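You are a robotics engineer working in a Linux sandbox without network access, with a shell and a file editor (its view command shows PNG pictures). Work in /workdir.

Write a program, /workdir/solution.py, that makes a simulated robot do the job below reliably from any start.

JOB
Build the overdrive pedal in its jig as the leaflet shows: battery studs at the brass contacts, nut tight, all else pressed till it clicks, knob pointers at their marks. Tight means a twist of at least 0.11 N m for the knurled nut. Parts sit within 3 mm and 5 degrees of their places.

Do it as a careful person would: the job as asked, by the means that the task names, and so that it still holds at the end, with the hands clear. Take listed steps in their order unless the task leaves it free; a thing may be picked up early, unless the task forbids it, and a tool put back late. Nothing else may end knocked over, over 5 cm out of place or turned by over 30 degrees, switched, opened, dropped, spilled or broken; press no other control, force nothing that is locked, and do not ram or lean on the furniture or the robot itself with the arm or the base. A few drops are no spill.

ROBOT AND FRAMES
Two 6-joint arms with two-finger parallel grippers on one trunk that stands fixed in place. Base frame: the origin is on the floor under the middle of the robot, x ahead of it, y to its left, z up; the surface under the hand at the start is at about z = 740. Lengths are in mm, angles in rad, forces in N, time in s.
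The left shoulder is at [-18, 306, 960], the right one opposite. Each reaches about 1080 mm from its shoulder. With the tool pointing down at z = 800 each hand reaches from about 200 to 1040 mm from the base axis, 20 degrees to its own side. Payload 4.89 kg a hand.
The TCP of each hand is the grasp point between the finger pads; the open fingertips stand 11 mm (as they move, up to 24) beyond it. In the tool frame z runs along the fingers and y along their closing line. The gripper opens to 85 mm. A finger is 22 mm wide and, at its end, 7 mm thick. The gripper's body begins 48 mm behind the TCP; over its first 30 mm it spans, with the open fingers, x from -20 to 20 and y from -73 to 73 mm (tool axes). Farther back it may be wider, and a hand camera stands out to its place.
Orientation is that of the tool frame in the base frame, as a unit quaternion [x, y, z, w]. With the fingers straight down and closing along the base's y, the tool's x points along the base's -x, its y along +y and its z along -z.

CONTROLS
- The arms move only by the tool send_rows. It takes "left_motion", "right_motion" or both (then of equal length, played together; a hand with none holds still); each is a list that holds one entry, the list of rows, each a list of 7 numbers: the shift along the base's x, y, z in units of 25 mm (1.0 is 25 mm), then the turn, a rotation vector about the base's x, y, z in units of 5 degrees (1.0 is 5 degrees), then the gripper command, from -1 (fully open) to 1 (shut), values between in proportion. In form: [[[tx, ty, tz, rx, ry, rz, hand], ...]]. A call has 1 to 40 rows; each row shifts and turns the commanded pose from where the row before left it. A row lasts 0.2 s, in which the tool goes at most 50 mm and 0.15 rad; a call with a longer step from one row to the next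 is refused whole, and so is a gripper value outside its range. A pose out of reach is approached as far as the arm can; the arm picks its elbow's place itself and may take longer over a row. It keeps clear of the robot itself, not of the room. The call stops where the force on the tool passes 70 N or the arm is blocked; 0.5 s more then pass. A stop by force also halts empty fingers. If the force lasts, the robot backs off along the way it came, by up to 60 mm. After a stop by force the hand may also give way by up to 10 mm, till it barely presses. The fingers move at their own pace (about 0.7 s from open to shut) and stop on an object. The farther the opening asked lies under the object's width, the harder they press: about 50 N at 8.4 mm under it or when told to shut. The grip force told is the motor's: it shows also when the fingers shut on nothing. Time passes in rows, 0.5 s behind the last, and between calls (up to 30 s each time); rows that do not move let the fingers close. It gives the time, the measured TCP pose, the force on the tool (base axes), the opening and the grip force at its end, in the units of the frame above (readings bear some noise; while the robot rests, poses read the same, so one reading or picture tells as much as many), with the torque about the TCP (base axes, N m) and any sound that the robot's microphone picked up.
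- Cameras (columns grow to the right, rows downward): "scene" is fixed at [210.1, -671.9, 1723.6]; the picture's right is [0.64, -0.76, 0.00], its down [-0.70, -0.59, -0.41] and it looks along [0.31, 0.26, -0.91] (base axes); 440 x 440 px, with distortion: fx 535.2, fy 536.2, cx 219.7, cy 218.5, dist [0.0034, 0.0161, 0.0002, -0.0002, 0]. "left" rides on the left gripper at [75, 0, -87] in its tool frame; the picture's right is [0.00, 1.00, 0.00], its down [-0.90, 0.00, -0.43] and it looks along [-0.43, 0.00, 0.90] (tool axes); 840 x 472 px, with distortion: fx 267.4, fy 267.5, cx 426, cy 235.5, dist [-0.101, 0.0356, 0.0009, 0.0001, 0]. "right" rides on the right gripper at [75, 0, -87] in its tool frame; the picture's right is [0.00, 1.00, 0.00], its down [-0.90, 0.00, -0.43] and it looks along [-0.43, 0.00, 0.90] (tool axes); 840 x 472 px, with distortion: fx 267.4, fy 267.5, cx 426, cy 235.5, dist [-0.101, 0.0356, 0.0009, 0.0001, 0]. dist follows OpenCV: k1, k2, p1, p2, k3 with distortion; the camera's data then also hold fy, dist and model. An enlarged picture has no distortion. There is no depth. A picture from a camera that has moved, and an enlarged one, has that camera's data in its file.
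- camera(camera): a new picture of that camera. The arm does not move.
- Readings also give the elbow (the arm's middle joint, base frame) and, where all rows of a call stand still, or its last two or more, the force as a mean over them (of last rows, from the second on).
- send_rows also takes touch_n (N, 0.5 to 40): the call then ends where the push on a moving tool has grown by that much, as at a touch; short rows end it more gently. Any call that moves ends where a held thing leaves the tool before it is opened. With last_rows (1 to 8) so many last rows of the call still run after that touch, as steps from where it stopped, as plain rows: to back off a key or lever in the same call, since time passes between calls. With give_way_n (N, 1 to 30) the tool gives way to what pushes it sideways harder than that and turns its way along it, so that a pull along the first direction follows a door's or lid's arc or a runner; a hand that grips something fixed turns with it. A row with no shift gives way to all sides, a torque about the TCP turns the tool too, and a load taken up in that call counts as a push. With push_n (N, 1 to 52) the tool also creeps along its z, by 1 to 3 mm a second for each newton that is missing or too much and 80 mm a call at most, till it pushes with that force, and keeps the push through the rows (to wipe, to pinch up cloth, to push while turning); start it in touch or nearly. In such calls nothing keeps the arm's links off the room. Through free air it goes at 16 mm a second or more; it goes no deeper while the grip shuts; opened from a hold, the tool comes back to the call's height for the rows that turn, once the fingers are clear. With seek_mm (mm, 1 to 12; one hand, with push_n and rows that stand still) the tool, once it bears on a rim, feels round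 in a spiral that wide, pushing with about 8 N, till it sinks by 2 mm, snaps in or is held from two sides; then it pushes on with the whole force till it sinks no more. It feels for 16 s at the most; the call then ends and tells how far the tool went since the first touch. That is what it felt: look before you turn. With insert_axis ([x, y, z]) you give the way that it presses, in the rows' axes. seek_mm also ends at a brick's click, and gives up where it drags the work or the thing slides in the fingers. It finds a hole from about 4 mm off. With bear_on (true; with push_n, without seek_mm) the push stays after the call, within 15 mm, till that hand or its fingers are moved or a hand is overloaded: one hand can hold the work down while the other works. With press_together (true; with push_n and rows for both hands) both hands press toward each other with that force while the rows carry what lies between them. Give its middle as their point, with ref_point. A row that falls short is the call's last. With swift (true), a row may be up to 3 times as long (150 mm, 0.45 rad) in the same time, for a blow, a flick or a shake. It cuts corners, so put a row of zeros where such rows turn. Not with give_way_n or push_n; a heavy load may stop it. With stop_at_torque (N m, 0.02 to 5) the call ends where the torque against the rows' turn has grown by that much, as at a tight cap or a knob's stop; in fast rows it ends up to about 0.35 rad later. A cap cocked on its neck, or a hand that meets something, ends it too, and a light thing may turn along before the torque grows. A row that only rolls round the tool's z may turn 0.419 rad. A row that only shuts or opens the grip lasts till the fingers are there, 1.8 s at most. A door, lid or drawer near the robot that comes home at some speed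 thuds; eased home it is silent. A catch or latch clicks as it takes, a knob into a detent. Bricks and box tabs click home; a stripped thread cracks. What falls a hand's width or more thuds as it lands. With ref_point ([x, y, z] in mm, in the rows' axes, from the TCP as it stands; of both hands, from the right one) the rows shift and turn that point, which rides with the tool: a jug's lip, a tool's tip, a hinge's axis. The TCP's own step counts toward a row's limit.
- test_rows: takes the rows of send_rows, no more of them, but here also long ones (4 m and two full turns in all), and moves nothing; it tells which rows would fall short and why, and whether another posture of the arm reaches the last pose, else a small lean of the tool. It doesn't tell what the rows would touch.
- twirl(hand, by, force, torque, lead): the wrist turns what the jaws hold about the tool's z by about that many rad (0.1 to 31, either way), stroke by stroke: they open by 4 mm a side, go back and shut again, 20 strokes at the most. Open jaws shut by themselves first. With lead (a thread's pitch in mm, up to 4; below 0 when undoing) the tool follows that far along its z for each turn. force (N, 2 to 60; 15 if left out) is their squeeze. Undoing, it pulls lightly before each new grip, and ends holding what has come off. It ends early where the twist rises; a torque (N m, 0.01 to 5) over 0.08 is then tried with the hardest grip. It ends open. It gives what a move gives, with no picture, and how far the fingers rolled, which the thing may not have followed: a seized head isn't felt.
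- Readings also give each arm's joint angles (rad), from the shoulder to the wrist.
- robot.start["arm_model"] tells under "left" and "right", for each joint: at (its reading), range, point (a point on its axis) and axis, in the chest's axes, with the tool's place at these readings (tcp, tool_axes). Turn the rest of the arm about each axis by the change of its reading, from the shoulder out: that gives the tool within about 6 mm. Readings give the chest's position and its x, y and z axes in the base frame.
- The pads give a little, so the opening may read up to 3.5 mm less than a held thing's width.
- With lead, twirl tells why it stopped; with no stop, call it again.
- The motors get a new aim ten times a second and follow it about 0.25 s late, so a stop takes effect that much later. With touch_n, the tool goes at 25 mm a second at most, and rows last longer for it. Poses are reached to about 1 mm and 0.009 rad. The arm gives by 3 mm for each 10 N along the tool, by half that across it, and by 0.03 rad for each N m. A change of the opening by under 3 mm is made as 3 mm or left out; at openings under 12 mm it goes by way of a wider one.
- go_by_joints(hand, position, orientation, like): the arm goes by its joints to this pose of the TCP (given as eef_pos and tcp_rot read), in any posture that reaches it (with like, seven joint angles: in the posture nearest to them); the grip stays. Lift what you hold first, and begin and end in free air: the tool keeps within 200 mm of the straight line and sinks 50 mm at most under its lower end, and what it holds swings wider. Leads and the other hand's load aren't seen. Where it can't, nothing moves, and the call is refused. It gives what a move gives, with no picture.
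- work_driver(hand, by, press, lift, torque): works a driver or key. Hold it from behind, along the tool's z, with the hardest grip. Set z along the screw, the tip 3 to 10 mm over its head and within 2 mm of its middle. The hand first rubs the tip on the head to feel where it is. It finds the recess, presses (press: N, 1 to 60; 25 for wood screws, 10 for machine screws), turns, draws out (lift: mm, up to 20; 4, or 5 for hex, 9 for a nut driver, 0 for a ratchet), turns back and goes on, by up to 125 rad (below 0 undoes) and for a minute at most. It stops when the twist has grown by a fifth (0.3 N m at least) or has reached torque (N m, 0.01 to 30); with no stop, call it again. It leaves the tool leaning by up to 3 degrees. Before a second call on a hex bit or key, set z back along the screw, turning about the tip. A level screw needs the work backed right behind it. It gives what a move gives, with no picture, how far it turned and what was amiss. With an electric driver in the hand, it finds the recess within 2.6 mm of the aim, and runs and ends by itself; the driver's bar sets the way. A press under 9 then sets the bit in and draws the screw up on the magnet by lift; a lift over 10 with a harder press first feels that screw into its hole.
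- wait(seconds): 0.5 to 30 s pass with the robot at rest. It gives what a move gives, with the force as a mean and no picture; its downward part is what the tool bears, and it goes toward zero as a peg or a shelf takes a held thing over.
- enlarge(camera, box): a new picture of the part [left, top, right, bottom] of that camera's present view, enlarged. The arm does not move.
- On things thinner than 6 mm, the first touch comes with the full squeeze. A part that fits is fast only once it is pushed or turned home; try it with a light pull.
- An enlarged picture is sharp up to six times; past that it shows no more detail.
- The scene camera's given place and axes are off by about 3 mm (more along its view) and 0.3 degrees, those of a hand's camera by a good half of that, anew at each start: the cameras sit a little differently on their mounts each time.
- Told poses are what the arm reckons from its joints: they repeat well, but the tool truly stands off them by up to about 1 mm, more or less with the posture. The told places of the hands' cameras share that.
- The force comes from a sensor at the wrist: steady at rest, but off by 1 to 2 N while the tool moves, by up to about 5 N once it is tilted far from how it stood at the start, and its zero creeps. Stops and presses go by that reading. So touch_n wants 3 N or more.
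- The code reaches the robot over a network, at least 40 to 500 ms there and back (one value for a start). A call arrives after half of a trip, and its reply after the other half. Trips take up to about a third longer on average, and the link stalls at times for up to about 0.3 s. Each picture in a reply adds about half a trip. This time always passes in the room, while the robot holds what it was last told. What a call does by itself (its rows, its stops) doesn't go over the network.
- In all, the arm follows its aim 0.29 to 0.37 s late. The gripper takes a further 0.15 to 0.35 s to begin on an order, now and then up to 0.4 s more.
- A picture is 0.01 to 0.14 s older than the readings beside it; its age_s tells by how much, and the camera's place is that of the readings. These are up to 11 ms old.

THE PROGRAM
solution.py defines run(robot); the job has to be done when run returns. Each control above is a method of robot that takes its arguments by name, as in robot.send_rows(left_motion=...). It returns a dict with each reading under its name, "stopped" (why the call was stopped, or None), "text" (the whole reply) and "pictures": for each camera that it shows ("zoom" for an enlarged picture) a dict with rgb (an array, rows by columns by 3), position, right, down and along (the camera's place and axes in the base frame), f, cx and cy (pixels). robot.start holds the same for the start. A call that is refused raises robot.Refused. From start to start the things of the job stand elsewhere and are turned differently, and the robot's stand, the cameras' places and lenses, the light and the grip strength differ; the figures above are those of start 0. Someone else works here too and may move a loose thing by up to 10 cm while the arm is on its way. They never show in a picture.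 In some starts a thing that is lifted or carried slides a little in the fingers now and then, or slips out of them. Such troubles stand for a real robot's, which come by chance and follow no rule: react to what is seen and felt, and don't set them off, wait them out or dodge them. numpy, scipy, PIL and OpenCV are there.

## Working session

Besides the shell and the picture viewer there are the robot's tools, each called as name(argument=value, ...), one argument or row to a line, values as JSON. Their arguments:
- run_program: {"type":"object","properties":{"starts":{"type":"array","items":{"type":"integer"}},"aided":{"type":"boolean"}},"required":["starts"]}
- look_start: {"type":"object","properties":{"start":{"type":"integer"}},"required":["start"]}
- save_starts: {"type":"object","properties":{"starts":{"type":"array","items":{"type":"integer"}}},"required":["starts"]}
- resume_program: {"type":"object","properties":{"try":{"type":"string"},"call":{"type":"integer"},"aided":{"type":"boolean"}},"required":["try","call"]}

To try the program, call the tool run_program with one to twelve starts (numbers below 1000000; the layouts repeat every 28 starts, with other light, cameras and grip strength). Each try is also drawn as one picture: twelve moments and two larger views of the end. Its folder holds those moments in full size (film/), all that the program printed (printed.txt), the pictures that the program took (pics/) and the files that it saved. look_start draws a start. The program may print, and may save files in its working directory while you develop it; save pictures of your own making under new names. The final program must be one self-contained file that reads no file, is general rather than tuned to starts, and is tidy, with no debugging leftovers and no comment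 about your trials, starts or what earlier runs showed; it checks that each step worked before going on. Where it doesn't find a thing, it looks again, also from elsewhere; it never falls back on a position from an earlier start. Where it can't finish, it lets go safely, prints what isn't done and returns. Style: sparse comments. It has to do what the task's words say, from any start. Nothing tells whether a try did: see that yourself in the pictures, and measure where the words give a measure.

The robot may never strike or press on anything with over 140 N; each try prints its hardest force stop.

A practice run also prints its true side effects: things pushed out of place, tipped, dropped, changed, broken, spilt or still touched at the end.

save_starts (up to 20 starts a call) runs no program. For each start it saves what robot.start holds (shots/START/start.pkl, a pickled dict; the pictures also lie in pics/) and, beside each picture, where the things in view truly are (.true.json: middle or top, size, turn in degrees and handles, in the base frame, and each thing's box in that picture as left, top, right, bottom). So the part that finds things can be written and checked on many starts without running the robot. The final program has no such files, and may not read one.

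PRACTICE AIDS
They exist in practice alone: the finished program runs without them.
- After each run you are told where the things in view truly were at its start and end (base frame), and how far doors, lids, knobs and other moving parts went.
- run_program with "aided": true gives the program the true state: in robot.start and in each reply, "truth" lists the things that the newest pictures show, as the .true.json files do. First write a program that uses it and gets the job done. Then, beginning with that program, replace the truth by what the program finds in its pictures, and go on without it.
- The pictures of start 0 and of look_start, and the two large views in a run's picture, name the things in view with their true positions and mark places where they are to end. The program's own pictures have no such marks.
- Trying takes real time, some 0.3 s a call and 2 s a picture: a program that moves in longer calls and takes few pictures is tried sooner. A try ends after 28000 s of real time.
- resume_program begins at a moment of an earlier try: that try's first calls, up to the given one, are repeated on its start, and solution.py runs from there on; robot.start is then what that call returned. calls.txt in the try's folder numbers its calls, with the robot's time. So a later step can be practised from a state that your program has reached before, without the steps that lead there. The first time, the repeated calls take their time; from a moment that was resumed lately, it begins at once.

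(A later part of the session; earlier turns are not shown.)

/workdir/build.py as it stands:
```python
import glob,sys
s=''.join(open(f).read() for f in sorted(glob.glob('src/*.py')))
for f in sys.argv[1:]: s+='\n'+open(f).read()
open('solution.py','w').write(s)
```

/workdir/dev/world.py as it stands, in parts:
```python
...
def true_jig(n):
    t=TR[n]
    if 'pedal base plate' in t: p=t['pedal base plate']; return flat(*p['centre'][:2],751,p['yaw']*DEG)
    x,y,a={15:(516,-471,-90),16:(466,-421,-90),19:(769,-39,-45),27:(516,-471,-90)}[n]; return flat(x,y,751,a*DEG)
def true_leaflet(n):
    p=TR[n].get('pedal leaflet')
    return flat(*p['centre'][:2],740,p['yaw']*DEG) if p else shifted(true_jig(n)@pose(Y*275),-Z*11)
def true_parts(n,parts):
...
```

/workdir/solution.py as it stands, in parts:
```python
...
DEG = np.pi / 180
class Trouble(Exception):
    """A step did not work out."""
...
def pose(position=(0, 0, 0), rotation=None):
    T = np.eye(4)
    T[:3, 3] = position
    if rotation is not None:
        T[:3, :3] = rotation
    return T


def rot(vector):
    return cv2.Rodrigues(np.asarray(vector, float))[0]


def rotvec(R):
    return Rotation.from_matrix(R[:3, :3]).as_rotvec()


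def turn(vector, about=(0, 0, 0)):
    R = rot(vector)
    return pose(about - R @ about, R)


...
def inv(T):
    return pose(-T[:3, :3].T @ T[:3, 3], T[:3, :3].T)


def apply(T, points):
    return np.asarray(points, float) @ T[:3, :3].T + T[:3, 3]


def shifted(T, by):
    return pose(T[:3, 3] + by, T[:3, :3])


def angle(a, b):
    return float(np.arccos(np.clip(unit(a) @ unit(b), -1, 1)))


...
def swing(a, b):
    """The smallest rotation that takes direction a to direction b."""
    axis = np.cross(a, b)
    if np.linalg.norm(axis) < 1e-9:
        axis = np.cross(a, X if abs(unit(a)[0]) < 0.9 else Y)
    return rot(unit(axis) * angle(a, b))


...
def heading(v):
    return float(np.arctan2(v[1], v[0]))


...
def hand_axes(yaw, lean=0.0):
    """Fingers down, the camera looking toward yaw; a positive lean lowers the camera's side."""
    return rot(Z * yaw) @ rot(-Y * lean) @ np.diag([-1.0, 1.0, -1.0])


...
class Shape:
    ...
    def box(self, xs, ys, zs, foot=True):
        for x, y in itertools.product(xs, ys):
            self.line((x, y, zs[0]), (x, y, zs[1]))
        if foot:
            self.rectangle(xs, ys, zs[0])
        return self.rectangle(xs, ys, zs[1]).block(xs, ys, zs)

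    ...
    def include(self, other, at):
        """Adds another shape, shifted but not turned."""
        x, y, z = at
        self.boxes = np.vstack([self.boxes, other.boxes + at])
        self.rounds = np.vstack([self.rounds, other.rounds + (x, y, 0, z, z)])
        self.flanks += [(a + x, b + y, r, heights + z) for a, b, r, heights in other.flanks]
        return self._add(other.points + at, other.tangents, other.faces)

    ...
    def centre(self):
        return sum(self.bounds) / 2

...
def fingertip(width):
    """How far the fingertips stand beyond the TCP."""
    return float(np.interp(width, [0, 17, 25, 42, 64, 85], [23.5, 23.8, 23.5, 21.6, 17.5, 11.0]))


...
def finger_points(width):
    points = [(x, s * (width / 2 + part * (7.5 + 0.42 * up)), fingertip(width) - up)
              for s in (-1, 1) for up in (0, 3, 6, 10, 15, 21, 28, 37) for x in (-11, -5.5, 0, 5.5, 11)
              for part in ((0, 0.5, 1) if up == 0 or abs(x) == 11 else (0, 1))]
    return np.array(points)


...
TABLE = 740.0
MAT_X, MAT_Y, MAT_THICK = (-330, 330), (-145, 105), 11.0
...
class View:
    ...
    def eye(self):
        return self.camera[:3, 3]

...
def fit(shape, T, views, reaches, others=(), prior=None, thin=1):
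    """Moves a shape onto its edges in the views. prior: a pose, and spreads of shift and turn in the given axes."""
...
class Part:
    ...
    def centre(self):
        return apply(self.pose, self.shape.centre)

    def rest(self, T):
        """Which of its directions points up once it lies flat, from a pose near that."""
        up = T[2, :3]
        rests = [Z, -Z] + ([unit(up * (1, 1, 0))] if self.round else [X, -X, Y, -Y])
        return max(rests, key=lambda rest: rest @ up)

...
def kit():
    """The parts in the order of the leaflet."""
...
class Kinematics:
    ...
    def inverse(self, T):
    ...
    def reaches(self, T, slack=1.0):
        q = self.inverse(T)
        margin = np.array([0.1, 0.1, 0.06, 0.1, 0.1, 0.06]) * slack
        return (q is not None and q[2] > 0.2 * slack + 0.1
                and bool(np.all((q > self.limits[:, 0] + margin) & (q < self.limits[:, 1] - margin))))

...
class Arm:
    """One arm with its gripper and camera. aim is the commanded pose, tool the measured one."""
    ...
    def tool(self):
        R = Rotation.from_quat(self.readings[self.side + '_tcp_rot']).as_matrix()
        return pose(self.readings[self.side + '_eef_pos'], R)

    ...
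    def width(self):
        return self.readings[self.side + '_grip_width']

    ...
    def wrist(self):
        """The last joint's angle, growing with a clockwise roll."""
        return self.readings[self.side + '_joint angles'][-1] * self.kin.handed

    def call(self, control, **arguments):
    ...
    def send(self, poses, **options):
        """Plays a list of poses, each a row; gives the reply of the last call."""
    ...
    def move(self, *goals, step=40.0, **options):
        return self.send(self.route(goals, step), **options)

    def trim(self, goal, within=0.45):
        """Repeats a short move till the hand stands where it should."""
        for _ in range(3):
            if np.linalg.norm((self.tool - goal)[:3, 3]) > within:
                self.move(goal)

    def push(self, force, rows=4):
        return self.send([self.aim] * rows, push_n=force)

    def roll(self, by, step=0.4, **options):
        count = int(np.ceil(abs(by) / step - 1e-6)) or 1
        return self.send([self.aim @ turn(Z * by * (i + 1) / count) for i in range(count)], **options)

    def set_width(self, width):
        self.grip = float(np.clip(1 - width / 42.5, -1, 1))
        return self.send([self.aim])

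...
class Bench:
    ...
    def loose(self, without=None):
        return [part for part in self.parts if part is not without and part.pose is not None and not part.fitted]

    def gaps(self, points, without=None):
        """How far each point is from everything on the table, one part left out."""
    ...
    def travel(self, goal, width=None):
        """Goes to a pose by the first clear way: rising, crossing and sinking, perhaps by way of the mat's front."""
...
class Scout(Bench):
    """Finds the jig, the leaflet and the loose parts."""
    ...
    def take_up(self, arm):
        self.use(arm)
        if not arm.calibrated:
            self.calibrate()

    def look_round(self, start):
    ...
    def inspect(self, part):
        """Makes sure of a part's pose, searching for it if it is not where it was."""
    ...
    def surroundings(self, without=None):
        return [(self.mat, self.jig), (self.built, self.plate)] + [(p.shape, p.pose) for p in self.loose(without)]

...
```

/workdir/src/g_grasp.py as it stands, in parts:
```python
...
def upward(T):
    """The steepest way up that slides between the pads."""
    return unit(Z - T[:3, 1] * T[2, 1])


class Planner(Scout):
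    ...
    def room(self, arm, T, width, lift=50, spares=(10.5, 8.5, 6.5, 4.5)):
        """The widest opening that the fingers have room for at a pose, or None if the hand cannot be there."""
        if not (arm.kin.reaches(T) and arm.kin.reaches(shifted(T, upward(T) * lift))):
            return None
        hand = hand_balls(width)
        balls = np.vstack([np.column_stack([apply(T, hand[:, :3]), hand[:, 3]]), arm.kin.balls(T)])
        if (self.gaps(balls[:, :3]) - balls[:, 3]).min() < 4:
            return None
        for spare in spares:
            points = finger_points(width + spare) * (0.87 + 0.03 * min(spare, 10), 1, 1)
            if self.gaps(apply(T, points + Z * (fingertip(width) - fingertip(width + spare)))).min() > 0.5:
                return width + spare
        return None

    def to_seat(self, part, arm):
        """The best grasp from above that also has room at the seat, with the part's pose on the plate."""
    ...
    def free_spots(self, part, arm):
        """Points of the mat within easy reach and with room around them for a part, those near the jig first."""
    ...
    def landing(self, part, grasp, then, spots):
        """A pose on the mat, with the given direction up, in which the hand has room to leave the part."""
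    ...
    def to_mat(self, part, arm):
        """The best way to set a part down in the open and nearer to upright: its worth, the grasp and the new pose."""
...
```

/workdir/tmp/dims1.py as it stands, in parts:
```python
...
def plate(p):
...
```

```bash
cd /workdir && sed -i 's/if (self.gaps(balls\[:, :3\]) - balls\[:, 3\]).min() < 4:/if (self.gaps(balls[:, :3]) - balls[:, 3]).min() < 7:/' src/g_grasp.py
cat > src/h_build.py <<'E'
# ---------------------------------------------------------------- building

LEAD, TIGHT, WRIST_END = 1.5, 0.165, 2.9


class Builder(Planner):
    """Takes each part to its seat. held is the pose of the part in the hand, in the tool's frame."""

    def __init__(self, robot):
        super().__init__(robot)
        self.part = self.grasp = self.held = None

    def hold(self, held):
        self.held = held
        self.load = None if held is None else apply(held, self.part.shape.points[::3])

    def holding(self):
        return self.held is not None and -4 < self.arm.width - self.grasp.width < 2.5

    def rise(self, height):
        reply = self.arm.move(shifted(self.arm.aim, upward(self.arm.aim) * height), step=5, touch_n=12)
        if reply['stopped']:
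            raise Trouble(f'lifting ended early: {reply["stopped"]}')

    def pick(self, part, grasp):
        arm = grasp.arm
        self.take_up(arm)
        self.travel(shifted(grasp.pick, upward(grasp.pick) * 45), grasp.opening)
        views, others = [arm.view(part.centre, part.radius + 8)], self.surroundings(part)
        T = fit(part.shape, part.pose, views, (2, 1.2, 0.8), others, (part.pose, (1.5, 1.5, 0.1, 0.003, 0.003, 0.005), np.eye(3)))
        if support(part.shape, T, views, others, 0.4)[0] < 0.35:
            raise Trouble('it is no longer where it was seen')
        goal = shifted(grasp.pick, apply(T, part.shape.centre) - part.centre)
        arm.move(shifted(goal, upward(goal) * 25))
        arm.move(goal, step=4, touch_n=7)
        if np.linalg.norm((arm.tool - goal)[:3, 3]) > 2.5:
            raise Trouble('the fingers met something')
        arm.trim(goal, 0.7)
        astray = inv(arm.tool) @ goal
        arm.set_width(0)
        self.part, self.grasp, part.doubt = part, grasp, 8.0
        self.hold(shifted(astray, -Y * astray[1, 3]) @ inv(grasp.tool))
        if not self.holding():
            raise Trouble('the grasp missed')
        part.pose = None
        self.rise(20)

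    def let_go(self, width):
        """Opens where the part stands and lifts the hand clear of it."""
        arm = self.arm
        if np.linalg.norm(arm.force) > 4:
            arm.push(2)
        arm.set_width(width)
        self.hold(None)
        self.rise(30)

    def put_down(self, P):
        arm, part = self.arm, self.part
        goal = P @ inv(self.held)
        self.travel(shifted(goal, Z * 16))
        arm.move(shifted(goal, -Z * 2.5), step=2, touch_n=4)
        P = arm.tool @ self.held
        part.pose, part.doubt = turn(rotvec(swing(P[:3, :3] @ part.rest(P), Z)), apply(P, part.shape.centre)) @ P, 7.0
        self.let_go(self.grasp.width + 8.5)

    def sight_plate(self, others=()):
        """Takes the plate's pose anew from where the hand stands."""
        view = self.arm.view(self.plate[:3, 3] + Z * self.built.centre[2], 75)
        prior = self.plate, (1, 1, 0.15, 0.002, 0.002, 0.005), np.eye(3)
        self.plate = fit(self.built, self.plate, [view], (2, 1.2, 0.7), others, prior)

    def sight_held(self):
        """Takes the held part's pose anew; it can only have slid or turned between the pads."""
        arm, part = self.arm, self.part
        view = arm.view(apply(arm.tool @ self.held, part.shape.centre), part.radius + 8)
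        P = view.tool @ self.held
        P = fit(part.shape, P, [view], (3, 2, 1.2, 0.7), prior=(P, (2, 0.3, 0.4, 0.005, 0.04, 0.02), view.tool[:3, :3]))
        slip = np.abs(apply(inv(view.tool) @ P, part.shape.points) - apply(self.held, part.shape.points)).max()
        self.hold(inv(view.tool) @ P)
        return slip, support(part.shape, P, [view], within=0.4)[0]

    def height(self, seat):
        """How far the held part is above its seat."""
        return (inv(self.plate @ seat) @ self.arm.tool @ self.held)[2, 3]

    def lower(self, seat):
        """Lines the held part up over its seat and brings it down till it bears there."""
        arm, part = self.arm, self.part
        hover = shifted(self.plate @ seat @ inv(self.held), Z * (part.lead_in + 6))
        if part.radius > 40:
            self.travel(shifted(hover @ pose(Y * 65), Z * max(45 - part.lead_in, 0)))
        else:
            self.travel(hover)
        slip, seen = self.sight_held()
        if slip > 2.5 + 0.02 * part.radius or seen < 0.25:
            raise Trouble('it has slipped in the fingers')
        self.sight_plate([(part.shape, arm.tool @ self.held)])
        goal = self.plate @ seat @ inv(self.held)
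        self.travel(shifted(goal, Z * (part.lead_in + 3)))
        arm.trim(shifted(goal, Z * (part.lead_in + 3)))
        for _ in range(3):
            arm.move(shifted(goal, -Z * 1.5), step=2.5, touch_n=6)
            if not self.holding():
                raise Trouble('it has left the fingers')
            if self.height(seat) < part.catch + 2:
                return
            arm.send([arm.aim] * 3, push_n=10, seek_mm=3)
            goal = pose((*arm.aim[:2, 3], goal[2, 3]), goal[:3, :3])
        raise Trouble('it does not go down to its seat')

    def push_home(self, forces, snaps):
        """Pushes harder and harder till the count of clicks is reached."""
        for force in forces:
            if self.arm.snaps < snaps:
                self.arm.push(force)
        return self.arm.snaps >= snaps

    def press(self, part, seat, snaps):
        """Presses a part that lies in its place home with the fingertips."""
        arm, (point, width) = self.arm, part.press
        far, spot = heading(self.plate[:3, 1]), apply(self.plate @ seat, point)
        poses = [pose(spot + Z * fingertip(width), hand_axes(far + a * np.pi / 2)) for a in range(4)]
        poses = [T for T in poses if self.gaps(apply(shifted(T, Z * 1.5), finger_points(width))).min() > 0.3
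                 and arm.kin.reaches(shifted(T, Z * 45))]
        if not poses:
            return False
        goal = min(poses, key=lambda T: abs(arm.kin.inverse(T)[5] - arm.kin.inverse(arm.aim)[5]))
        self.travel(shifted(goal, Z * 45), width)
        arm.move(shifted(goal, Z * 15))
        arm.move(shifted(goal, -Z * 2), step=3, touch_n=6)
        if arm.tool[2, 3] - goal[2, 3] < part.catch + 2.5 and not self.push_home((20, 35, 52), snaps):
            arm.move(shifted(arm.aim, -Z * 3.5), step=1.2)
        arm.push(2)
        self.rise(45)
        return arm.snaps >= snaps

    def twist(self):
        return np.mean([self.arm.call('wait', seconds=0.5) and self.arm.twist for _ in range(3)])

    def regrip(self, axis, tip):
        """Lets the nut go, rolls the wrist back and takes it again; gives the torque reading of the free hand."""
        arm = self.arm
        arm.push(1, 2)
        arm.set_width(self.grasp.width + 8)
        arm.roll(-WRIST_END - arm.wrist)
        goal = pose((*axis, tip + fingertip(self.grasp.width)), hand_axes(heading(-arm.tool[:3, 0])))
        arm.move(goal)
        arm.trim(goal, 0.7)
        zero = self.twist()
        arm.set_width(0)
        if not self.holding():
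            raise Trouble('the nut is not between the fingers')
        return zero

    def screw(self, seat):
        """Turns the nut down stroke by stroke, slowly at the last, till it is tight."""
        arm, part = self.arm, self.part
        arm.push(6)
        axis, floor = arm.tool[:2, 3], apply(self.plate, seat[:3, 3])[2]
        to_go, zero = part.catch / LEAD * 2 * np.pi, None
        while to_go > -5 * np.pi:
            if zero is None or arm.wrist > WRIST_END - 0.1:
                zero = self.regrip(axis, floor + part.tip + max(to_go, 0) * LEAD / (2 * np.pi))
            before, free = arm.wrist, WRIST_END - arm.wrist
            if to_go > 4.5:
                reply = arm.roll(min(free, to_go - 4), push_n=6, stop_at_torque=0.12)
            else:
                reply = arm.roll(min(free, 2), 0.1, push_n=6, stop_at_torque=0.08)
            to_go -= arm.wrist - before
            if reply['stopped'] or arm.twist - zero > 0.1:
                if arm.wrist > WRIST_END - 0.5:
                    zero = self.regrip(axis, floor + part.tip + max(to_go, 0) * LEAD / (2 * np.pi))
                for _ in range(14):
                    twist = self.twist() - zero
                    if twist > TIGHT:
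                        return
                    if twist < 0.04 and _ > 2:
                        break
                    arm.roll(0.035, push_n=6)
        raise Trouble('the nut does not get tight')

    def check(self, part, seat):
        """Looks whether a part sits in its place."""
        self.sight_plate([(part.shape, self.plate @ seat)])
        S, others = self.plate @ seat, [(self.built, self.plate)]
        views = [self.arm.view(apply(S, part.shape.centre), part.radius + 8)]
        T = fit(part.shape, S, views, (3, 2, 1.2, 0.7), others, (S, (0.5, 0.5, 3, 0.03, 0.03, 0.1), np.eye(3)))
        off = inv(S) @ T
        seen = support(part.shape, T, views, others, 0.4)[0]
        return seen > 0.33 and np.linalg.norm(off[:3, 3]) < 3 and np.linalg.norm(rotvec(off)) < 5 * DEG

    def fit_in(self, part, grasp, seat):
        arm, snaps = self.arm, self.arm.snaps + 1
        self.lower(seat)
        home = True
        if part.name == 'nut':
            self.screw(seat)
        elif part.name == 'battery':
            arm.push(8)
        else:
            home = self.push_home((20,) if part.name == 'board' else (12, 22, 32, 42, 52), snaps)
            if not home and part.press is None:
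                raise Trouble('it did not click')
        part.pose, part.doubt = self.plate @ seat, 0.0
        self.let_go(grasp.release)
        if not home and not self.press(part, seat, snaps):
            raise Trouble('it did not click')
        if not self.check(part, seat):
            raise Trouble('it does not sit in its place')
        part.fitted = True
        self.built.include(part.shape, seat[:3, 3])

    def relocate(self, part):
        """Sets a part down in the open, nearer to upright; tells whether a way to do so was found."""
        plans = [self.to_mat(part, arm) for arm in self.arms]
        _, grasp, P = max(plans, key=lambda plan: plan[0] + 3 * (plan[1] is not None and plan[1].arm is self.arm))
        if grasp is not None:
            self.pick(part, grasp)
            self.put_down(P)
        return grasp is not None

    def advance(self, part):
        """One step toward having a part fitted."""
        self.inspect(part)
        for arm in sorted(self.arms, key=lambda arm: arm is not self.arm):
            plan = self.to_seat(part, arm)
            if plan:
                self.pick(part, plan[0])
                return self.fit_in(part, *plan)
        if not self.relocate(part):
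            near = min(self.loose(part), key=lambda p: np.linalg.norm(p.centre - part.centre) - p.radius, default=None)
            if near is not None:
                self.inspect(near)
            if near is None or not self.relocate(near):
                raise Trouble('no way to grasp it was found')

    def recover(self):
        """Frees the hand after a mishap; what it still holds goes back on the mat."""
        arm, part = self.arm, self.part
        if self.holding():
            if np.linalg.norm(arm.force) > 4:
                arm.move(arm.tool)
            self.rise(part.lead_in + 10)
            up = (self.grasp.pick @ inv(self.grasp.tool))[2, :3]
            P = self.landing(part, self.grasp, Z if up[2] > 0.5 else up, self.free_spots(part, arm))
            if P is None:
                raise Trouble('there is no room to set it down')
            return self.put_down(P)
        if self.held is not None:
            if part.pose is None:
                part.pose, part.doubt = arm.tool @ self.held, 18.0
                part.pose[2, 3] = TABLE + MAT_THICK
            self.hold(None)
            arm.set_width(max(self.grasp.opening, arm.width + 4.5))
        self.rise(30)

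    def install(self, part):
        self.setbacks = 0
        for _ in range(14):
            try:
                if self.held is not None:
                    self.recover()
                self.advance(part)
            except Trouble as trouble:
                print(f'{part.name}: {trouble}')
                self.setbacks += 1
                try:
                    self.recover()
                except Trouble as further:
                    print(f'{part.name}: {further}')
            if part.fitted:
                return
        raise Trouble(f'the {part.name} could not be fitted')

    def withdraw(self):
        """Leaves the hands empty and clear of the work."""
        arm = self.arm
        if arm is not None:
            if self.holding():
                arm.move(shifted(arm.aim, -Z * 150), step=4, touch_n=4)
                self.let_go(self.grasp.width + 8)
            arm.move(shifted(arm.aim, Z * 80), step=5, touch_n=12)


def run(robot):
    builder = Builder(robot)
    try:
        builder.look_round(robot.start)
        for part in builder.parts:
            builder.install(part)
    except Trouble as trouble:
        print(f'stopping: {trouble}')
    builder.withdraw()
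    missing = [part.name for part in builder.parts if not part.fitted]
    print('not done: ' + ', '.join(missing) if missing else 'the pedal is built')
E
cat > dev/log.py <<'E'

# ---- development logging
import time as _time, builtins as _b
_LOG=open('log.txt','w',buffering=1)
_RD=[{}]; _N=[0]; _PIC=[0]; _TRUTH={}
_LONG=dict(zip(['board','chip','battery','cover','nut','cap','red knob','blue knob','yellow knob'],['circuit board','amplifier chip','block battery','pedal cover','knurled nut','foot switch cap','red knob','blue knob','yellow knob']))
def log(*a): _b.print(*a,file=_LOG)
def print(*a): log('!!',*a); _b.print(round(_RD[0].get('t',0)),*[str(x)[:150] for x in a])
def show(T): return 'None' if T is None else f'{np.round(T[:3,3],2).tolist()} yaw {np.degrees(heading(T[:3,0])):.1f} tilt {np.degrees(angle(T[:3,2],Z)):.1f}'
def _tr(p):
    t=_TRUTH.get(_LONG[p.name]); return '' if t is None else f" TRUE {t['centre']} yaw {t['yaw']} tilt {t['tilt']}"
_call=Arm.call
def _logged(self,control,**k):
    r=_call(self,control,**k); _N[0]+=1; _RD[0]=self.readings
    for t in r.get('truth',[]): _TRUTH[t['name']]=t
    if r.get('pictures'): _PIC[0]+=1
    rows=k.get(self.side+'_motion',[[]])[0]
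    more=' | '.join(l[:140] for l in r['text'].split('\n') if l and not l.startswith(('left','right','chest','t:','truth','zoom')))
    T=self.tool
    log(f"   #{_N[0]} t{r['t']:.1f} {self.side[0]} {control}", len(rows) or '', {a:b for a,b in k.items() if 'motion' not in a} or '',
        *([] if r.get('pictures') else [np.round(T[:3,3],1).tolist(), f'lean {np.degrees(angle(T[:3,2],-Z)):.0f} q6 {self.wrist:.2f} F', self.force.tolist(), f'M {self.twist:.2f} w {self.width}', more]))
    return r
Arm.call=_logged
def _wrap(cls,name,after):
    f=getattr(cls,name)
    def g(self,*a,**k):
        t0=_time.process_time(); log('>',name,*[x.name for x in a if isinstance(x,Part)]); r=f(self,*a,**k); log('<',name,f'cpu {_time.process_time()-t0:.1f}',after(self,r,*a)); return r
    setattr(cls,name,g)
def _where(p): return 'None' if p.pose is None else f'{np.round(p.centre,1).tolist()}'+show(p.pose).split(']')[1]
def _g(g): return 'None' if g is None else f'{g.arm.side} w {g.width} open {g.opening:.1f} tool {show(g.tool)} pick lean {np.degrees(angle(g.pick[:3,2],-Z)):.0f}'
_wrap(Scout,'find_jig',lambda s,r,*a:show(s.jig))
_wrap(Scout,'calibrate',lambda s,r,*a:show(s.plate)+' mount '+str(np.round((s.arm.mount-s.arm.told_mount)[:3,3],2)))
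_wrap(Scout,'locate',lambda s,r,*a:'leaflet '+show(s.leaflet)+''.join(f'\n      {p.name} {_where(p)}{_tr(p)}' for p in s.parts if not p.fitted))
_wrap(Scout,'close_look',lambda s,r,p:f'{r} {_where(p)}{_tr(p)}')
_wrap(Planner,'to_seat',lambda s,r,*a:_g(r and r[0]))
_wrap(Planner,'to_mat',lambda s,r,*a:f'{r[0]:.1f} {_g(r[1])} -> {show(r[2])}')
_wrap(Builder,'pick',lambda s,r,*a:show(s.held))
_wrap(Builder,'put_down',lambda s,r,*a:_where(s.part))
_wrap(Builder,'sight_held',lambda s,r:f'{np.round(r,2)} {show(s.held)} centre {np.round(apply(s.arm.tool@s.held,s.part.shape.centre),1)}{_tr(s.part)}')
_wrap(Builder,'sight_plate',lambda s,r,*a:show(s.plate))
_wrap(Builder,'lower',lambda s,r,seat:show(inv(s.plate@seat)@s.arm.tool@s.held))
_wrap(Builder,'press',lambda s,r,*a:r)
_wrap(Builder,'screw',lambda s,r,*a:r)
_wrap(Builder,'check',lambda s,r,p,seat:f'{r}{_tr(p)}')
_wrap(Builder,'recover',lambda s,r:'')
_support,_depth=support,[0]
def support(shape,T,views,others=(),within=0.3):
    r=_support(shape,T,views,others,within)
    import sys as _s
    who=_s._getframe(1).f_code.co_name
    if who in ('close_look','pick','check','find_jig'): log(f'      support in {who}: {r[0]:.2f} of {r[1]} at',show(T))
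    return r
E
python3 build.py dev/log.py && python3 -c "import ast;ast.parse(open('solution.py').read())" && grep -n "snaps\|pops" src/*.py | head -30; cat runs/014_start0/pics/001*.json | head -c 600; ls runs/014_start0
```

```text
src/d_arm.py:94:        self.snaps = self.pops = 0
src/d_arm.py:126:        self.snaps += sounds.count('snap') + sounds.count('click')
src/d_arm.py:127:        self.pops += sounds.count('pop')
src/h_build.py:111:    def push_home(self, forces, snaps):
src/h_build.py:114:            if self.arm.snaps < snaps:
src/h_build.py:116:        return self.arm.snaps >= snaps
src/h_build.py:118:    def press(self, part, seat, snaps):
src/h_build.py:131:        if arm.tool[2, 3] - goal[2, 3] < part.catch + 2.5 and not self.push_home((20, 35, 52), snaps):
src/h_build.py:135:        return arm.snaps >= snaps
src/h_build.py:193:        arm, snaps = self.arm, self.arm.snaps + 1
src/h_build.py:201:            home = self.push_home((20,) if part.name == 'board' else (12, 22, 32, 42, 52), snaps)
src/h_build.py:206:        if not home and not self.press(part, seat, snaps):
calls.txt
film
film.png
pics
printed.txt
solution.pycat: 'runs/014_start0/pics/001*.json': No such file or directory
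```

run_program(
  starts=[1,7,13,23],
  aided=true,
)

```text
start 1: the program crashed; ended at 7 s after 3 calls; force stops 0; side effects: none; picture: runs/015_start1/film.png
truly, at the start (base frame, mm): block battery middle [407.0, -189.0, 759.0], turned 147.0 degrees; circuit board middle [343.0, -176.0, 772.0], turned -178.0 degrees; amplifier chip middle [539.0, -538.0, 755.0], turned 167.0 degrees; pedal cover middle [347.0, -365.0, 765.0], turned 12.0 degrees; knurled nut middle [340.0, -676.0, 755.0], turned -156.0 degrees; foot switch cap middle [337.0, -797.0, 757.0], turned -113.0 degrees; red knob middle [438.0, -649.0, 759.0], turned 89.0 degrees; yellow knob middle [475.0, -723.0, 759.0], turned 177.0 degrees; blue knob middle [552.0, -688.0, 759.0], turned -91.0 degrees; pedal base plate middle [466.0, -471.0, 760.0], turned -90.0 degrees; pedal kit board middle [446.0, -471.0, 749.0], turned -90.0 degrees; pedal leaflet middle [754.0, -471.0, 873.0], turned -80.0 degrees; yellow kids t-shirt middle [662.0, -23.0, 767.0], its own corners (two of the hem, then the upper outer ends) [[593.0, -7.0, 741.0], [728.0, 87.0, 747.0], [738.0, -49.0, 742.0], [660.0, -36.0, 741.0]], the middle of its top edge [724.0, -51.0, 746.0], 20% lying open
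truly, at the end (base frame, mm): block battery middle [407.0, -189.0, 759.0], turned 147.0 degrees; circuit board middle [343.0, -176.0, 772.0], turned -178.0 degrees; amplifier chip middle [539.0, -538.0, 755.0], turned 167.0 degrees; pedal cover middle [347.0, -365.0, 765.0], turned 12.0 degrees; knurled nut middle [340.0, -676.0, 755.0], turned -156.0 degrees; foot switch cap middle [337.0, -797.0, 757.0], turned -113.0 degrees; red knob middle [438.0, -649.0, 759.0], turned 89.0 degrees; yellow knob middle [475.0, -723.0, 759.0], turned 177.0 degrees; blue knob middle [552.0, -688.0, 759.0], turned -91.0 degrees; pedal base plate middle [466.0, -471.0, 760.0], turned -90.0 degrees; pedal kit board middle [446.0, -471.0, 749.0], turned -90.0 degrees
Traceback (most recent call last):
  File "solution.py", line 1737, in run
    builder.look_round(robot.start)
    ~~~~~~~~~~~~~~~~~~^^^^^^^^^^^^^
  File "solution.py", line 1170, in look_round
    views, first = self.find_jig(start)
                   ~~~~~~~~~~~~~^^^^^^^
  File "solution.py", line 1772, in g
    t0=_time.process_time(); log('>',name,*[x.name for x in a if isinstance(x,Part)]); r=f(self,*a,**k); log('<',name,f'cpu {_time.process_time()-t0:.1f}',after(self,r,*a)); return r
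                                                                                         ~^^^^^^^^^^^^^
  File "solution.py", line 1134, in find_jig
    views = self.sweep(-160)
  File "solution.py", line 1123, in sweep
    return [arm.view(apply(self.jig, (*p, 0)), 135) for p in itertools.product((-300, 0, 300), (-105, 115))]
            ~~~~~~~~^^^^^^^^^^^^^^^^^^^^^^^^^^^^^^^
  File "solution.py", line 1006, in view
    picture = self.call('enlarge', camera=self.side, box=box)['pictures']['zoom']
              ~~~~~~~~~^^^^^^^^^^^^^^^^^^^^^^^^^^^^^^^^^^^^^^
  File "solution.py", line 1765, in _logged
    log(f"   #{_N[0]} t{r['t']:.1f} {self.side[0]} {control}", len(rows) or '', {a:b for a,b in k.items() if 'motion' not in a} or '',
                        ~^^^^^
KeyError: 't'

start 7: the program crashed; ended at 7 s after 3 calls; force stops 0; side effects: none; picture: runs/015_start7/film.png
truly, at the start (base frame, mm): block battery middle [444.0, -220.0, 759.0], turned 81.0 degrees; circuit board middle [348.0, -330.0, 772.0], turned 1.0 degrees; amplifier chip middle [517.0, -401.0, 755.0], turned -166.0 degrees; pedal cover middle [493.0, -637.0, 765.0], turned -67.0 degrees; knurled nut middle [358.0, -694.0, 755.0], turned -84.0 degrees; foot switch cap middle [544.0, -773.0, 757.0], turned -83.0 degrees; red knob middle [484.0, -738.0, 759.0], turned 178.0 degrees; yellow knob middle [460.0, -810.0, 759.0], turned 61.0 degrees; blue knob middle [552.0, -731.0, 759.0], turned -125.0 degrees; pedal base plate middle [466.0, -521.0, 760.0], turned -90.0 degrees; pedal kit board middle [446.0, -521.0, 749.0], turned -90.0 degrees; yellow kids t-shirt middle [662.0, -73.0, 767.0], its own corners (two of the hem, then the upper outer ends) [[593.0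, -57.0, 741.0], [728.0, 37.0, 747.0], [739.0, -99.0, 742.0], [660.0, -86.0, 741.0]], the middle of its top edge [724.0, -101.0, 746.0], 20% lying open; pedal leaflet middle [753.0, -534.0, 873.0], turned -82.0 degrees
truly, at the end (base frame, mm): block battery middle [444.0, -220.0, 759.0], turned 81.0 degrees; circuit board middle [348.0, -330.0, 772.0], turned 1.0 degrees; amplifier chip middle [517.0, -401.0, 755.0], turned -166.0 degrees; pedal cover middle [493.0, -637.0, 765.0], turned -67.0 degrees; knurled nut middle [358.0, -694.0, 755.0], turned -84.0 degrees; foot switch cap middle [544.0, -773.0, 757.0], turned -83.0 degrees; red knob middle [484.0, -738.0, 759.0], turned 178.0 degrees; yellow knob middle [460.0, -810.0, 759.0], turned 61.0 degrees; blue knob middle [552.0, -731.0, 759.0], turned -125.0 degrees; pedal base plate middle [466.0, -521.0, 760.0], turned -90.0 degrees; pedal kit board middle [446.0, -521.0, 749.0], turned -90.0 degrees
Traceback (most recent call last):
  File "solution.py", line 1737, in run
    builder.look_round(robot.start)
    ~~~~~~~~~~~~~~~~~~^^^^^^^^^^^^^
  File "solution.py", line 1170, in look_round
    views, first = self.find_jig(start)
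                   ~~~~~~~~~~~~~^^^^^^^
  File "solution.py", line 1772, in g
    t0=_time.process_time(); log('>',name,*[x.name for x in a if isinstance(x,Part)]); r=f(self,*a,**k); log('<',name,f'cpu {_time.process_time()-t0:.1f}',after(self,r,*a)); return r
                                                                                         ~^^^^^^^^^^^^^
  File "solution.py", line 1134, in find_jig
    views = self.sweep(-160)
  File "solution.py", line 1123, in sweep
    return [arm.view(apply(self.jig, (*p, 0)), 135) for p in itertools.product((-300, 0, 300), (-105, 115))]
            ~~~~~~~~^^^^^^^^^^^^^^^^^^^^^^^^^^^^^^^
  File "solution.py", line 1006, in view
    picture = self.call('enlarge', camera=self.side, box=box)['pictures']['zoom']
              ~~~~~~~~~^^^^^^^^^^^^^^^^^^^^^^^^^^^^^^^^^^^^^^
  File "solution.py", line 1765, in _logged
    log(f"   #{_N[0]} t{r['t']:.1f} {self.side[0]} {control}", len(rows) or '', {a:b for a,b in k.items() if 'motion' not in a} or '',
                        ~^^^^^
KeyError: 't'

start 13: the program crashed; ended at 9 s after 3 calls; force stops 0; side effects: none; picture: runs/015_start13/film.png
truly, at the start (base frame, mm): block battery middle [559.0, 28.0, 759.0], turned -13.0 degrees; circuit board middle [683.0, 59.0, 779.0], turned -45.0 degrees; amplifier chip middle [665.0, -117.0, 755.0], turned 24.0 degrees; pedal cover middle [774.0, -163.0, 765.0], turned 155.0 degrees; knurled nut middle [863.0, -273.0, 755.0], turned -175.0 degrees; foot switch cap middle [1028.0, -219.0, 757.0], turned 68.0 degrees; red knob middle [866.0, -86.0, 759.0], turned 66.0 degrees; yellow knob middle [924.0, -254.0, 759.0], turned 52.0 degrees; blue knob middle [991.0, -123.0, 759.0], turned 137.0 degrees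; pedal base plate middle [769.0, -39.0, 760.0], turned -45.0 degrees; yellow kids t-shirt middle [591.0, 417.0, 767.0], its own corners (two of the hem, then the upper outer ends) [[531.0, 379.0, 741.0], [559.0, 541.0, 747.0], [663.0, 452.0, 742.0], [599.0, 406.0, 741.0]], the middle of its top edge [654.0, 441.0, 746.0], 20% lying open; pedal kit board middle [754.0, -53.0, 749.0], turned -45.0 degrees
truly, at the end (base frame, mm): block battery middle [559.0, 28.0, 759.0], turned -13.0 degrees; circuit board middle [683.0, 59.0, 779.0], turned -45.0 degrees; amplifier chip middle [665.0, -117.0, 755.0], turned 24.0 degrees; pedal cover middle [774.0, -163.0, 765.0], turned 155.0 degrees; knurled nut middle [863.0, -273.0, 755.0], turned -175.0 degrees; foot switch cap middle [1028.0, -219.0, 757.0], turned 68.0 degrees; red knob middle [866.0, -86.0, 759.0], turned 66.0 degrees; yellow knob middle [924.0, -254.0, 759.0], turned 52.0 degrees; blue knob middle [991.0, -123.0, 759.0], turned 137.0 degrees; pedal base plate middle [769.0, -39.0, 760.0], turned -45.0 degrees; pedal kit board middle [754.0, -53.0, 749.0], turned -45.0 degrees
Traceback (most recent call last):
  File "solution.py", line 1737, in run
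    builder.look_round(robot.start)
    ~~~~~~~~~~~~~~~~~~^^^^^^^^^^^^^
  File "solution.py", line 1170, in look_round
    views, first = self.find_jig(start)
                   ~~~~~~~~~~~~~^^^^^^^
  File "solution.py", line 1772, in g
    t0=_time.process_time(); log('>',name,*[x.name for x in a if isinstance(x,Part)]); r=f(self,*a,**k); log('<',name,f'cpu {_time.process_time()-t0:.1f}',after(self,r,*a)); return r
                                                                                         ~^^^^^^^^^^^^^
  File "solution.py", line 1134, in find_jig
    views = self.sweep(-160)
  File "solution.py", line 1123, in sweep
    return [arm.view(apply(self.jig, (*p, 0)), 135) for p in itertools.product((-300, 0, 300), (-105, 115))]
            ~~~~~~~~^^^^^^^^^^^^^^^^^^^^^^^^^^^^^^^
  File "solution.py", line 1006, in view
    picture = self.call('enlarge', camera=self.side, box=box)['pictures']['zoom']
              ~~~~~~~~~^^^^^^^^^^^^^^^^^^^^^^^^^^^^^^^^^^^^^^
  File "solution.py", line 1765, in _logged
    log(f"   #{_N[0]} t{r['t']:.1f} {self.side[0]} {control}", len(rows) or '', {a:b for a,b in k.items() if 'motion' not in a} or '',
                        ~^^^^^
KeyError: 't'

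start 23: the program crashed; ended at 7 s after 3 calls; force stops 0; side effects: none; picture: runs/015_start23/film.png
truly, at the start (base frame, mm): block battery middle [523.0, -228.0, 759.0], turned 123.0 degrees; circuit board middle [473.0, -393.0, 772.0], turned -179.0 degrees; amplifier chip middle [378.0, -502.0, 755.0], turned -111.0 degrees; pedal cover middle [458.0, -636.0, 765.0], turned -25.0 degrees; knurled nut middle [436.0, -731.0, 755.0], turned -90.0 degrees; foot switch cap middle [467.0, -785.0, 757.0], turned -116.0 degrees; red knob middle [550.0, -717.0, 759.0], turned -109.0 degrees; yellow knob middle [530.0, -790.0, 759.0], turned 177.0 degrees; blue knob middle [605.0, -721.0, 759.0], turned 160.0 degrees; pedal base plate middle [516.0, -521.0, 760.0], turned -90.0 degrees; pedal kit board middle [496.0, -521.0, 749.0], turned -90.0 degrees; yellow kids t-shirt middle [712.0, -73.0, 767.0], its own corners (two of the hem, then the upper outer ends) [[643.0, -57.0, 741.0], [778.0, 37.0, 747.0], [789.0, -99.0, 742.0], [710.0, -86.0, 741.0]], the middle of its top edge [774.0, -101.0, 746.0], 20% lying open
truly, at the end (base frame, mm): block battery middle [523.0, -228.0, 759.0], turned 123.0 degrees; circuit board middle [473.0, -393.0, 772.0], turned -179.0 degrees; amplifier chip middle [378.0, -502.0, 755.0], turned -111.0 degrees; pedal cover middle [458.0, -636.0, 765.0], turned -25.0 degrees; knurled nut middle [436.0, -731.0, 755.0], turned -90.0 degrees; foot switch cap middle [467.0, -785.0, 757.0], turned -116.0 degrees; red knob middle [550.0, -717.0, 759.0], turned -109.0 degrees; yellow knob middle [530.0, -790.0, 759.0], turned 177.0 degrees; blue knob middle [605.0, -721.0, 759.0], turned 160.0 degrees;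 pedal base plate middle [516.0, -521.0, 760.0], turned -90.0 degrees; pedal kit board middle [496.0, -521.0, 749.0], turned -90.0 degrees
Traceback (most recent call last):
  File "solution.py", line 1737, in run
    builder.look_round(robot.start)
    ~~~~~~~~~~~~~~~~~~^^^^^^^^^^^^^
  File "solution.py", line 1170, in look_round
    views, first = self.find_jig(start)
                   ~~~~~~~~~~~~~^^^^^^^
  File "solution.py", line 1772, in g
    t0=_time.process_time(); log('>',name,*[x.name for x in a if isinstance(x,Part)]); r=f(self,*a,**k); log('<',name,f'cpu {_time.process_time()-t0:.1f}',after(self,r,*a)); return r
                                                                                         ~^^^^^^^^^^^^^
  File "solution.py", line 1134, in find_jig
    views = self.sweep(-160)
  File "solution.py", line 1123, in sweep
    return [arm.view(apply(self.jig, (*p, 0)), 135) for p in itertools.product((-300, 0, 300), (-105, 115))]
            ~~~~~~~~^^^^^^^^^^^^^^^^^^^^^^^^^^^^^^^
  File "solution.py", line 1006, in view
    picture = self.call('enlarge', camera=self.side, box=box)['pictures']['zoom']
              ~~~~~~~~~^^^^^^^^^^^^^^^^^^^^^^^^^^^^^^^^^^^^^^
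  File "solution.py", line 1765, in _logged
    log(f"   #{_N[0]} t{r['t']:.1f} {self.side[0]} {control}", len(rows) or '', {a:b for a,b in k.items() if 'motion' not in a} or '',
                        ~^^^^^
KeyError: 't'
```

```bash
cd /workdir && sed -i "s/t{r\['t'\]:.1f}/t{self.readings['t']:.1f}/" dev/log.py && cat > dev/flow.py <<'E'
# runs solution.run on a crude mock (perception replaced by the truth) to catch plain errors.  usage: ./py dev/flow.py N..
import os; os.makedirs('/workdir/tmp/flow',exist_ok=True); os.chdir('/workdir/tmp/flow')
import solution as S
from dev.world import *
from dev.mock import Mock
class Sim(Mock):
    def __init__(s,n):
        super().__init__(n); s.start['pictures']={k:dict(v,rgb=v['rgb']*0) for k,v in s.start['pictures'].items()}
        s.J=true_jig(n); s.parts=kit(); true_parts(n,s.parts); s.held=None; s.turned=0; s.r['text']=''; s.home=set()
        s.arms={a:Arm(s,a,s.r) for a in ('left','right')}; s.nn=n
    def reply(s,stopped=None,text=''): return dict(s.r,stopped=stopped,text=text,pictures={})
    def wait(s,seconds): s.r['t']+=seconds; return s.reply()
    def send_rows(s,touch_n=None,push_n=None,stop_at_torque=None,seek_mm=None,**k):
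        (key,(rows,)),=k.items(); side=key[:-7]; A=s.arms[side]; text=''; stopped=None
        assert 1<=len(rows)<=40
        for row in rows:
            T=A.tool; spin=np.array(row[3:6])*5*DEG; sh=25*np.array(row[:3])
            roll=np.linalg.norm(np.cross(spin,T[:3,2]))<0.01 and np.linalg.norm(sh)<1e-6
            assert np.linalg.norm(sh)<=50 and np.linalg.norm(spin)<=(0.419 if roll else 0.15),row
            T=pose(T[:3,3]+sh,rot(spin)@T[:3,:3]); w=42.5*(1-row[6])
            if s.held and w>s.held[2]:
                p=s.held[0]; P=p.pose; s.held=None
                if np.linalg.norm((P-s.J@p.seat)[:2,3])>3:
                    P=turn(rotvec(swing(P[:3,:3]@p.rest(P),Z)),p.centre)@P; p.pose=shifted(P,Z*(751-apply(P,p.shape.points)[:,2].min()))
            if not s.held and w==0 and A.width>1:
                for p in s.parts:
                    tip=apply(inv(p.pose),apply(T,Z*fingertip(A.width)))
                    for line,pw,mid,halves in p.pinches:
                        c=(inv(p.pose)@T)[:3,1]
                        if (p.round or abs(c@line)>.9) and pw<A.width<pw+22 and abs((tip-mid)@c)<3 and np.linalg.norm(tip-mid)<p.radius+8 and (p.name not in s.home): s.held=(p,inv(T)@p.pose,pw)
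            if s.held:
                p,H,w=s.held; off=inv(s.J@p.seat)@T@H
                if np.linalg.norm(off[:2,3])<2:
                    if p.name=='nut' and off[2,3]<12: s.turned+=spin@T[:3,2]
                    floor=p.catch if p.name not in s.home else 0
                    if p.name=='nut': floor=max(9-s.turned*1.5/6.283,0)
                    if push_n and push_n>25 and p.name not in s.home: s.home.add(p.name); text='heard: snap'; floor=0
                    if off[2,3]<floor or (push_n and push_n>3): T=shifted(T,Z*(floor-off[2,3])); stopped='touch' if touch_n else None
                    if p.name=='nut':
                        s.r[side+'_moment']=[0,0,max(0,s.turned-37.4)*.6]
                        if stop_at_torque and s.turned>37.5: stopped='torque'
                p.pose=T@H
            else:
                s.r[side+'_moment']=[0,0,0]
                if push_n and push_n>50 and 'board' not in s.home: s.home.add('board'); text='heard: snap'
            s.r[side+'_eef_pos']=T[:3,3]; s.r[side+'_tcp_rot']=Rotation.from_matrix(T[:3,:3]).as_quat(); s.r[side+'_grip_width']=w; s.r['t']+=0.2
            q=A.kin.inverse(T); assert q is not None; s.r[side+'_joint angles']=list(q)
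            if stopped: break
        s.r['t']+=0.8
        return s.reply(stopped,text)
    def camera(s,camera,box=None):
        A=s.arms[camera]; C=A.tool@A.told_mount; p=dict(s.start['pictures'][camera],position=C[:3,3],right=C[:3,0],down=C[:3,1],along=C[:3,2])
        if box: assert 0<=box[0]<box[2]<=840 and 0<=box[1]<box[3]<=472,box
        return dict(text='',stopped=None,pictures={camera:p,'zoom':p})
    enlarge=camera
def locate(B,views):
    for p,q in zip(B.parts,W.parts):
        if not p.fitted: p.pose,p.doubt=q.pose.copy(),2.
S.Scout.locate=locate
S.Scout.match=lambda B,p,*a:(9,W.parts[B.parts.index(p)].pose.copy())
S.support=lambda *a,**k:(.6,99); S.find_mat=lambda v:W.J; S.find_leaflet=lambda v,j:true_leaflet(W.nn)
for n in map(int,sys.argv[1:]):
    W=Sim(n); t0=time.time(); S.run(W); print(n,'sim time %.0f cpu %.0f'%(W.r['t'],time.time()-t0),flush=True)
E
python3 build.py dev/log.py && ./py dev/flow.py 1 4
```

```text
392 the pedal is builtTraceback (most recent call last):
  File "/workdir/dev/flow.py", line 63, in <module>
    W=Sim(n); t0=time.time(); S.run(W); print(n,'sim time %.0f cpu %.0f'%(W.r['t'],time.time()-t0),flush=True)
                                        ~~~~~^^^^^^^^^^^^^^^^^^^^^^^^^^^^^^^^^^^^^^^^^^^^^^^^^^^^^^^^^^^^^^^^^
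TypeError: print() got an unexpected keyword argument 'flush'
```

```bash
cd /workdir && sed -i "s/S.run(W); print(n,'sim time %.0f cpu %.0f'%(W.r\['t'\],time.time()-t0),flush=True)/S.run(W); print('layout',n,'cpu %.0f'%(time.time()-t0))/" dev/flow.py && (./py dev/flow.py 0 4 5 8 9 11 12 13 14 > tmp/o1.txt 2>&1 & ./py dev/flow.py 3 16 19 22 24 26 27 > tmp/o2.txt 2>&1; wait; cat tmp/o1.txt tmp/o2.txt)
```

```text
428 the pedal is built
428 layout 0 cpu 19
526 the pedal is built
526 layout 4 cpu 32
412 the pedal is built
412 layout 5 cpu 15
427 the pedal is built
427 layout 8 cpu 17
435 the pedal is built
435 layout 9 cpu 13
491 the pedal is built
491 layout 11 cpu 23
476 the pedal is built
476 layout 12 cpu 18
425 the pedal is built
425 layout 13 cpu 18
402 the pedal is built
402 layout 14 cpu 14
379 the pedal is built
379 layout 3 cpu 11
409 the pedal is built
409 layout 16 cpu 15
442 the pedal is built
442 layout 19 cpu 21
474 the pedal is built
474 layout 22 cpu 20
406 the pedal is built
406 layout 24 cpu 16
467 the pedal is built
467 layout 26 cpu 30
467 the pedal is built
467 layout 27 cpu 26
```

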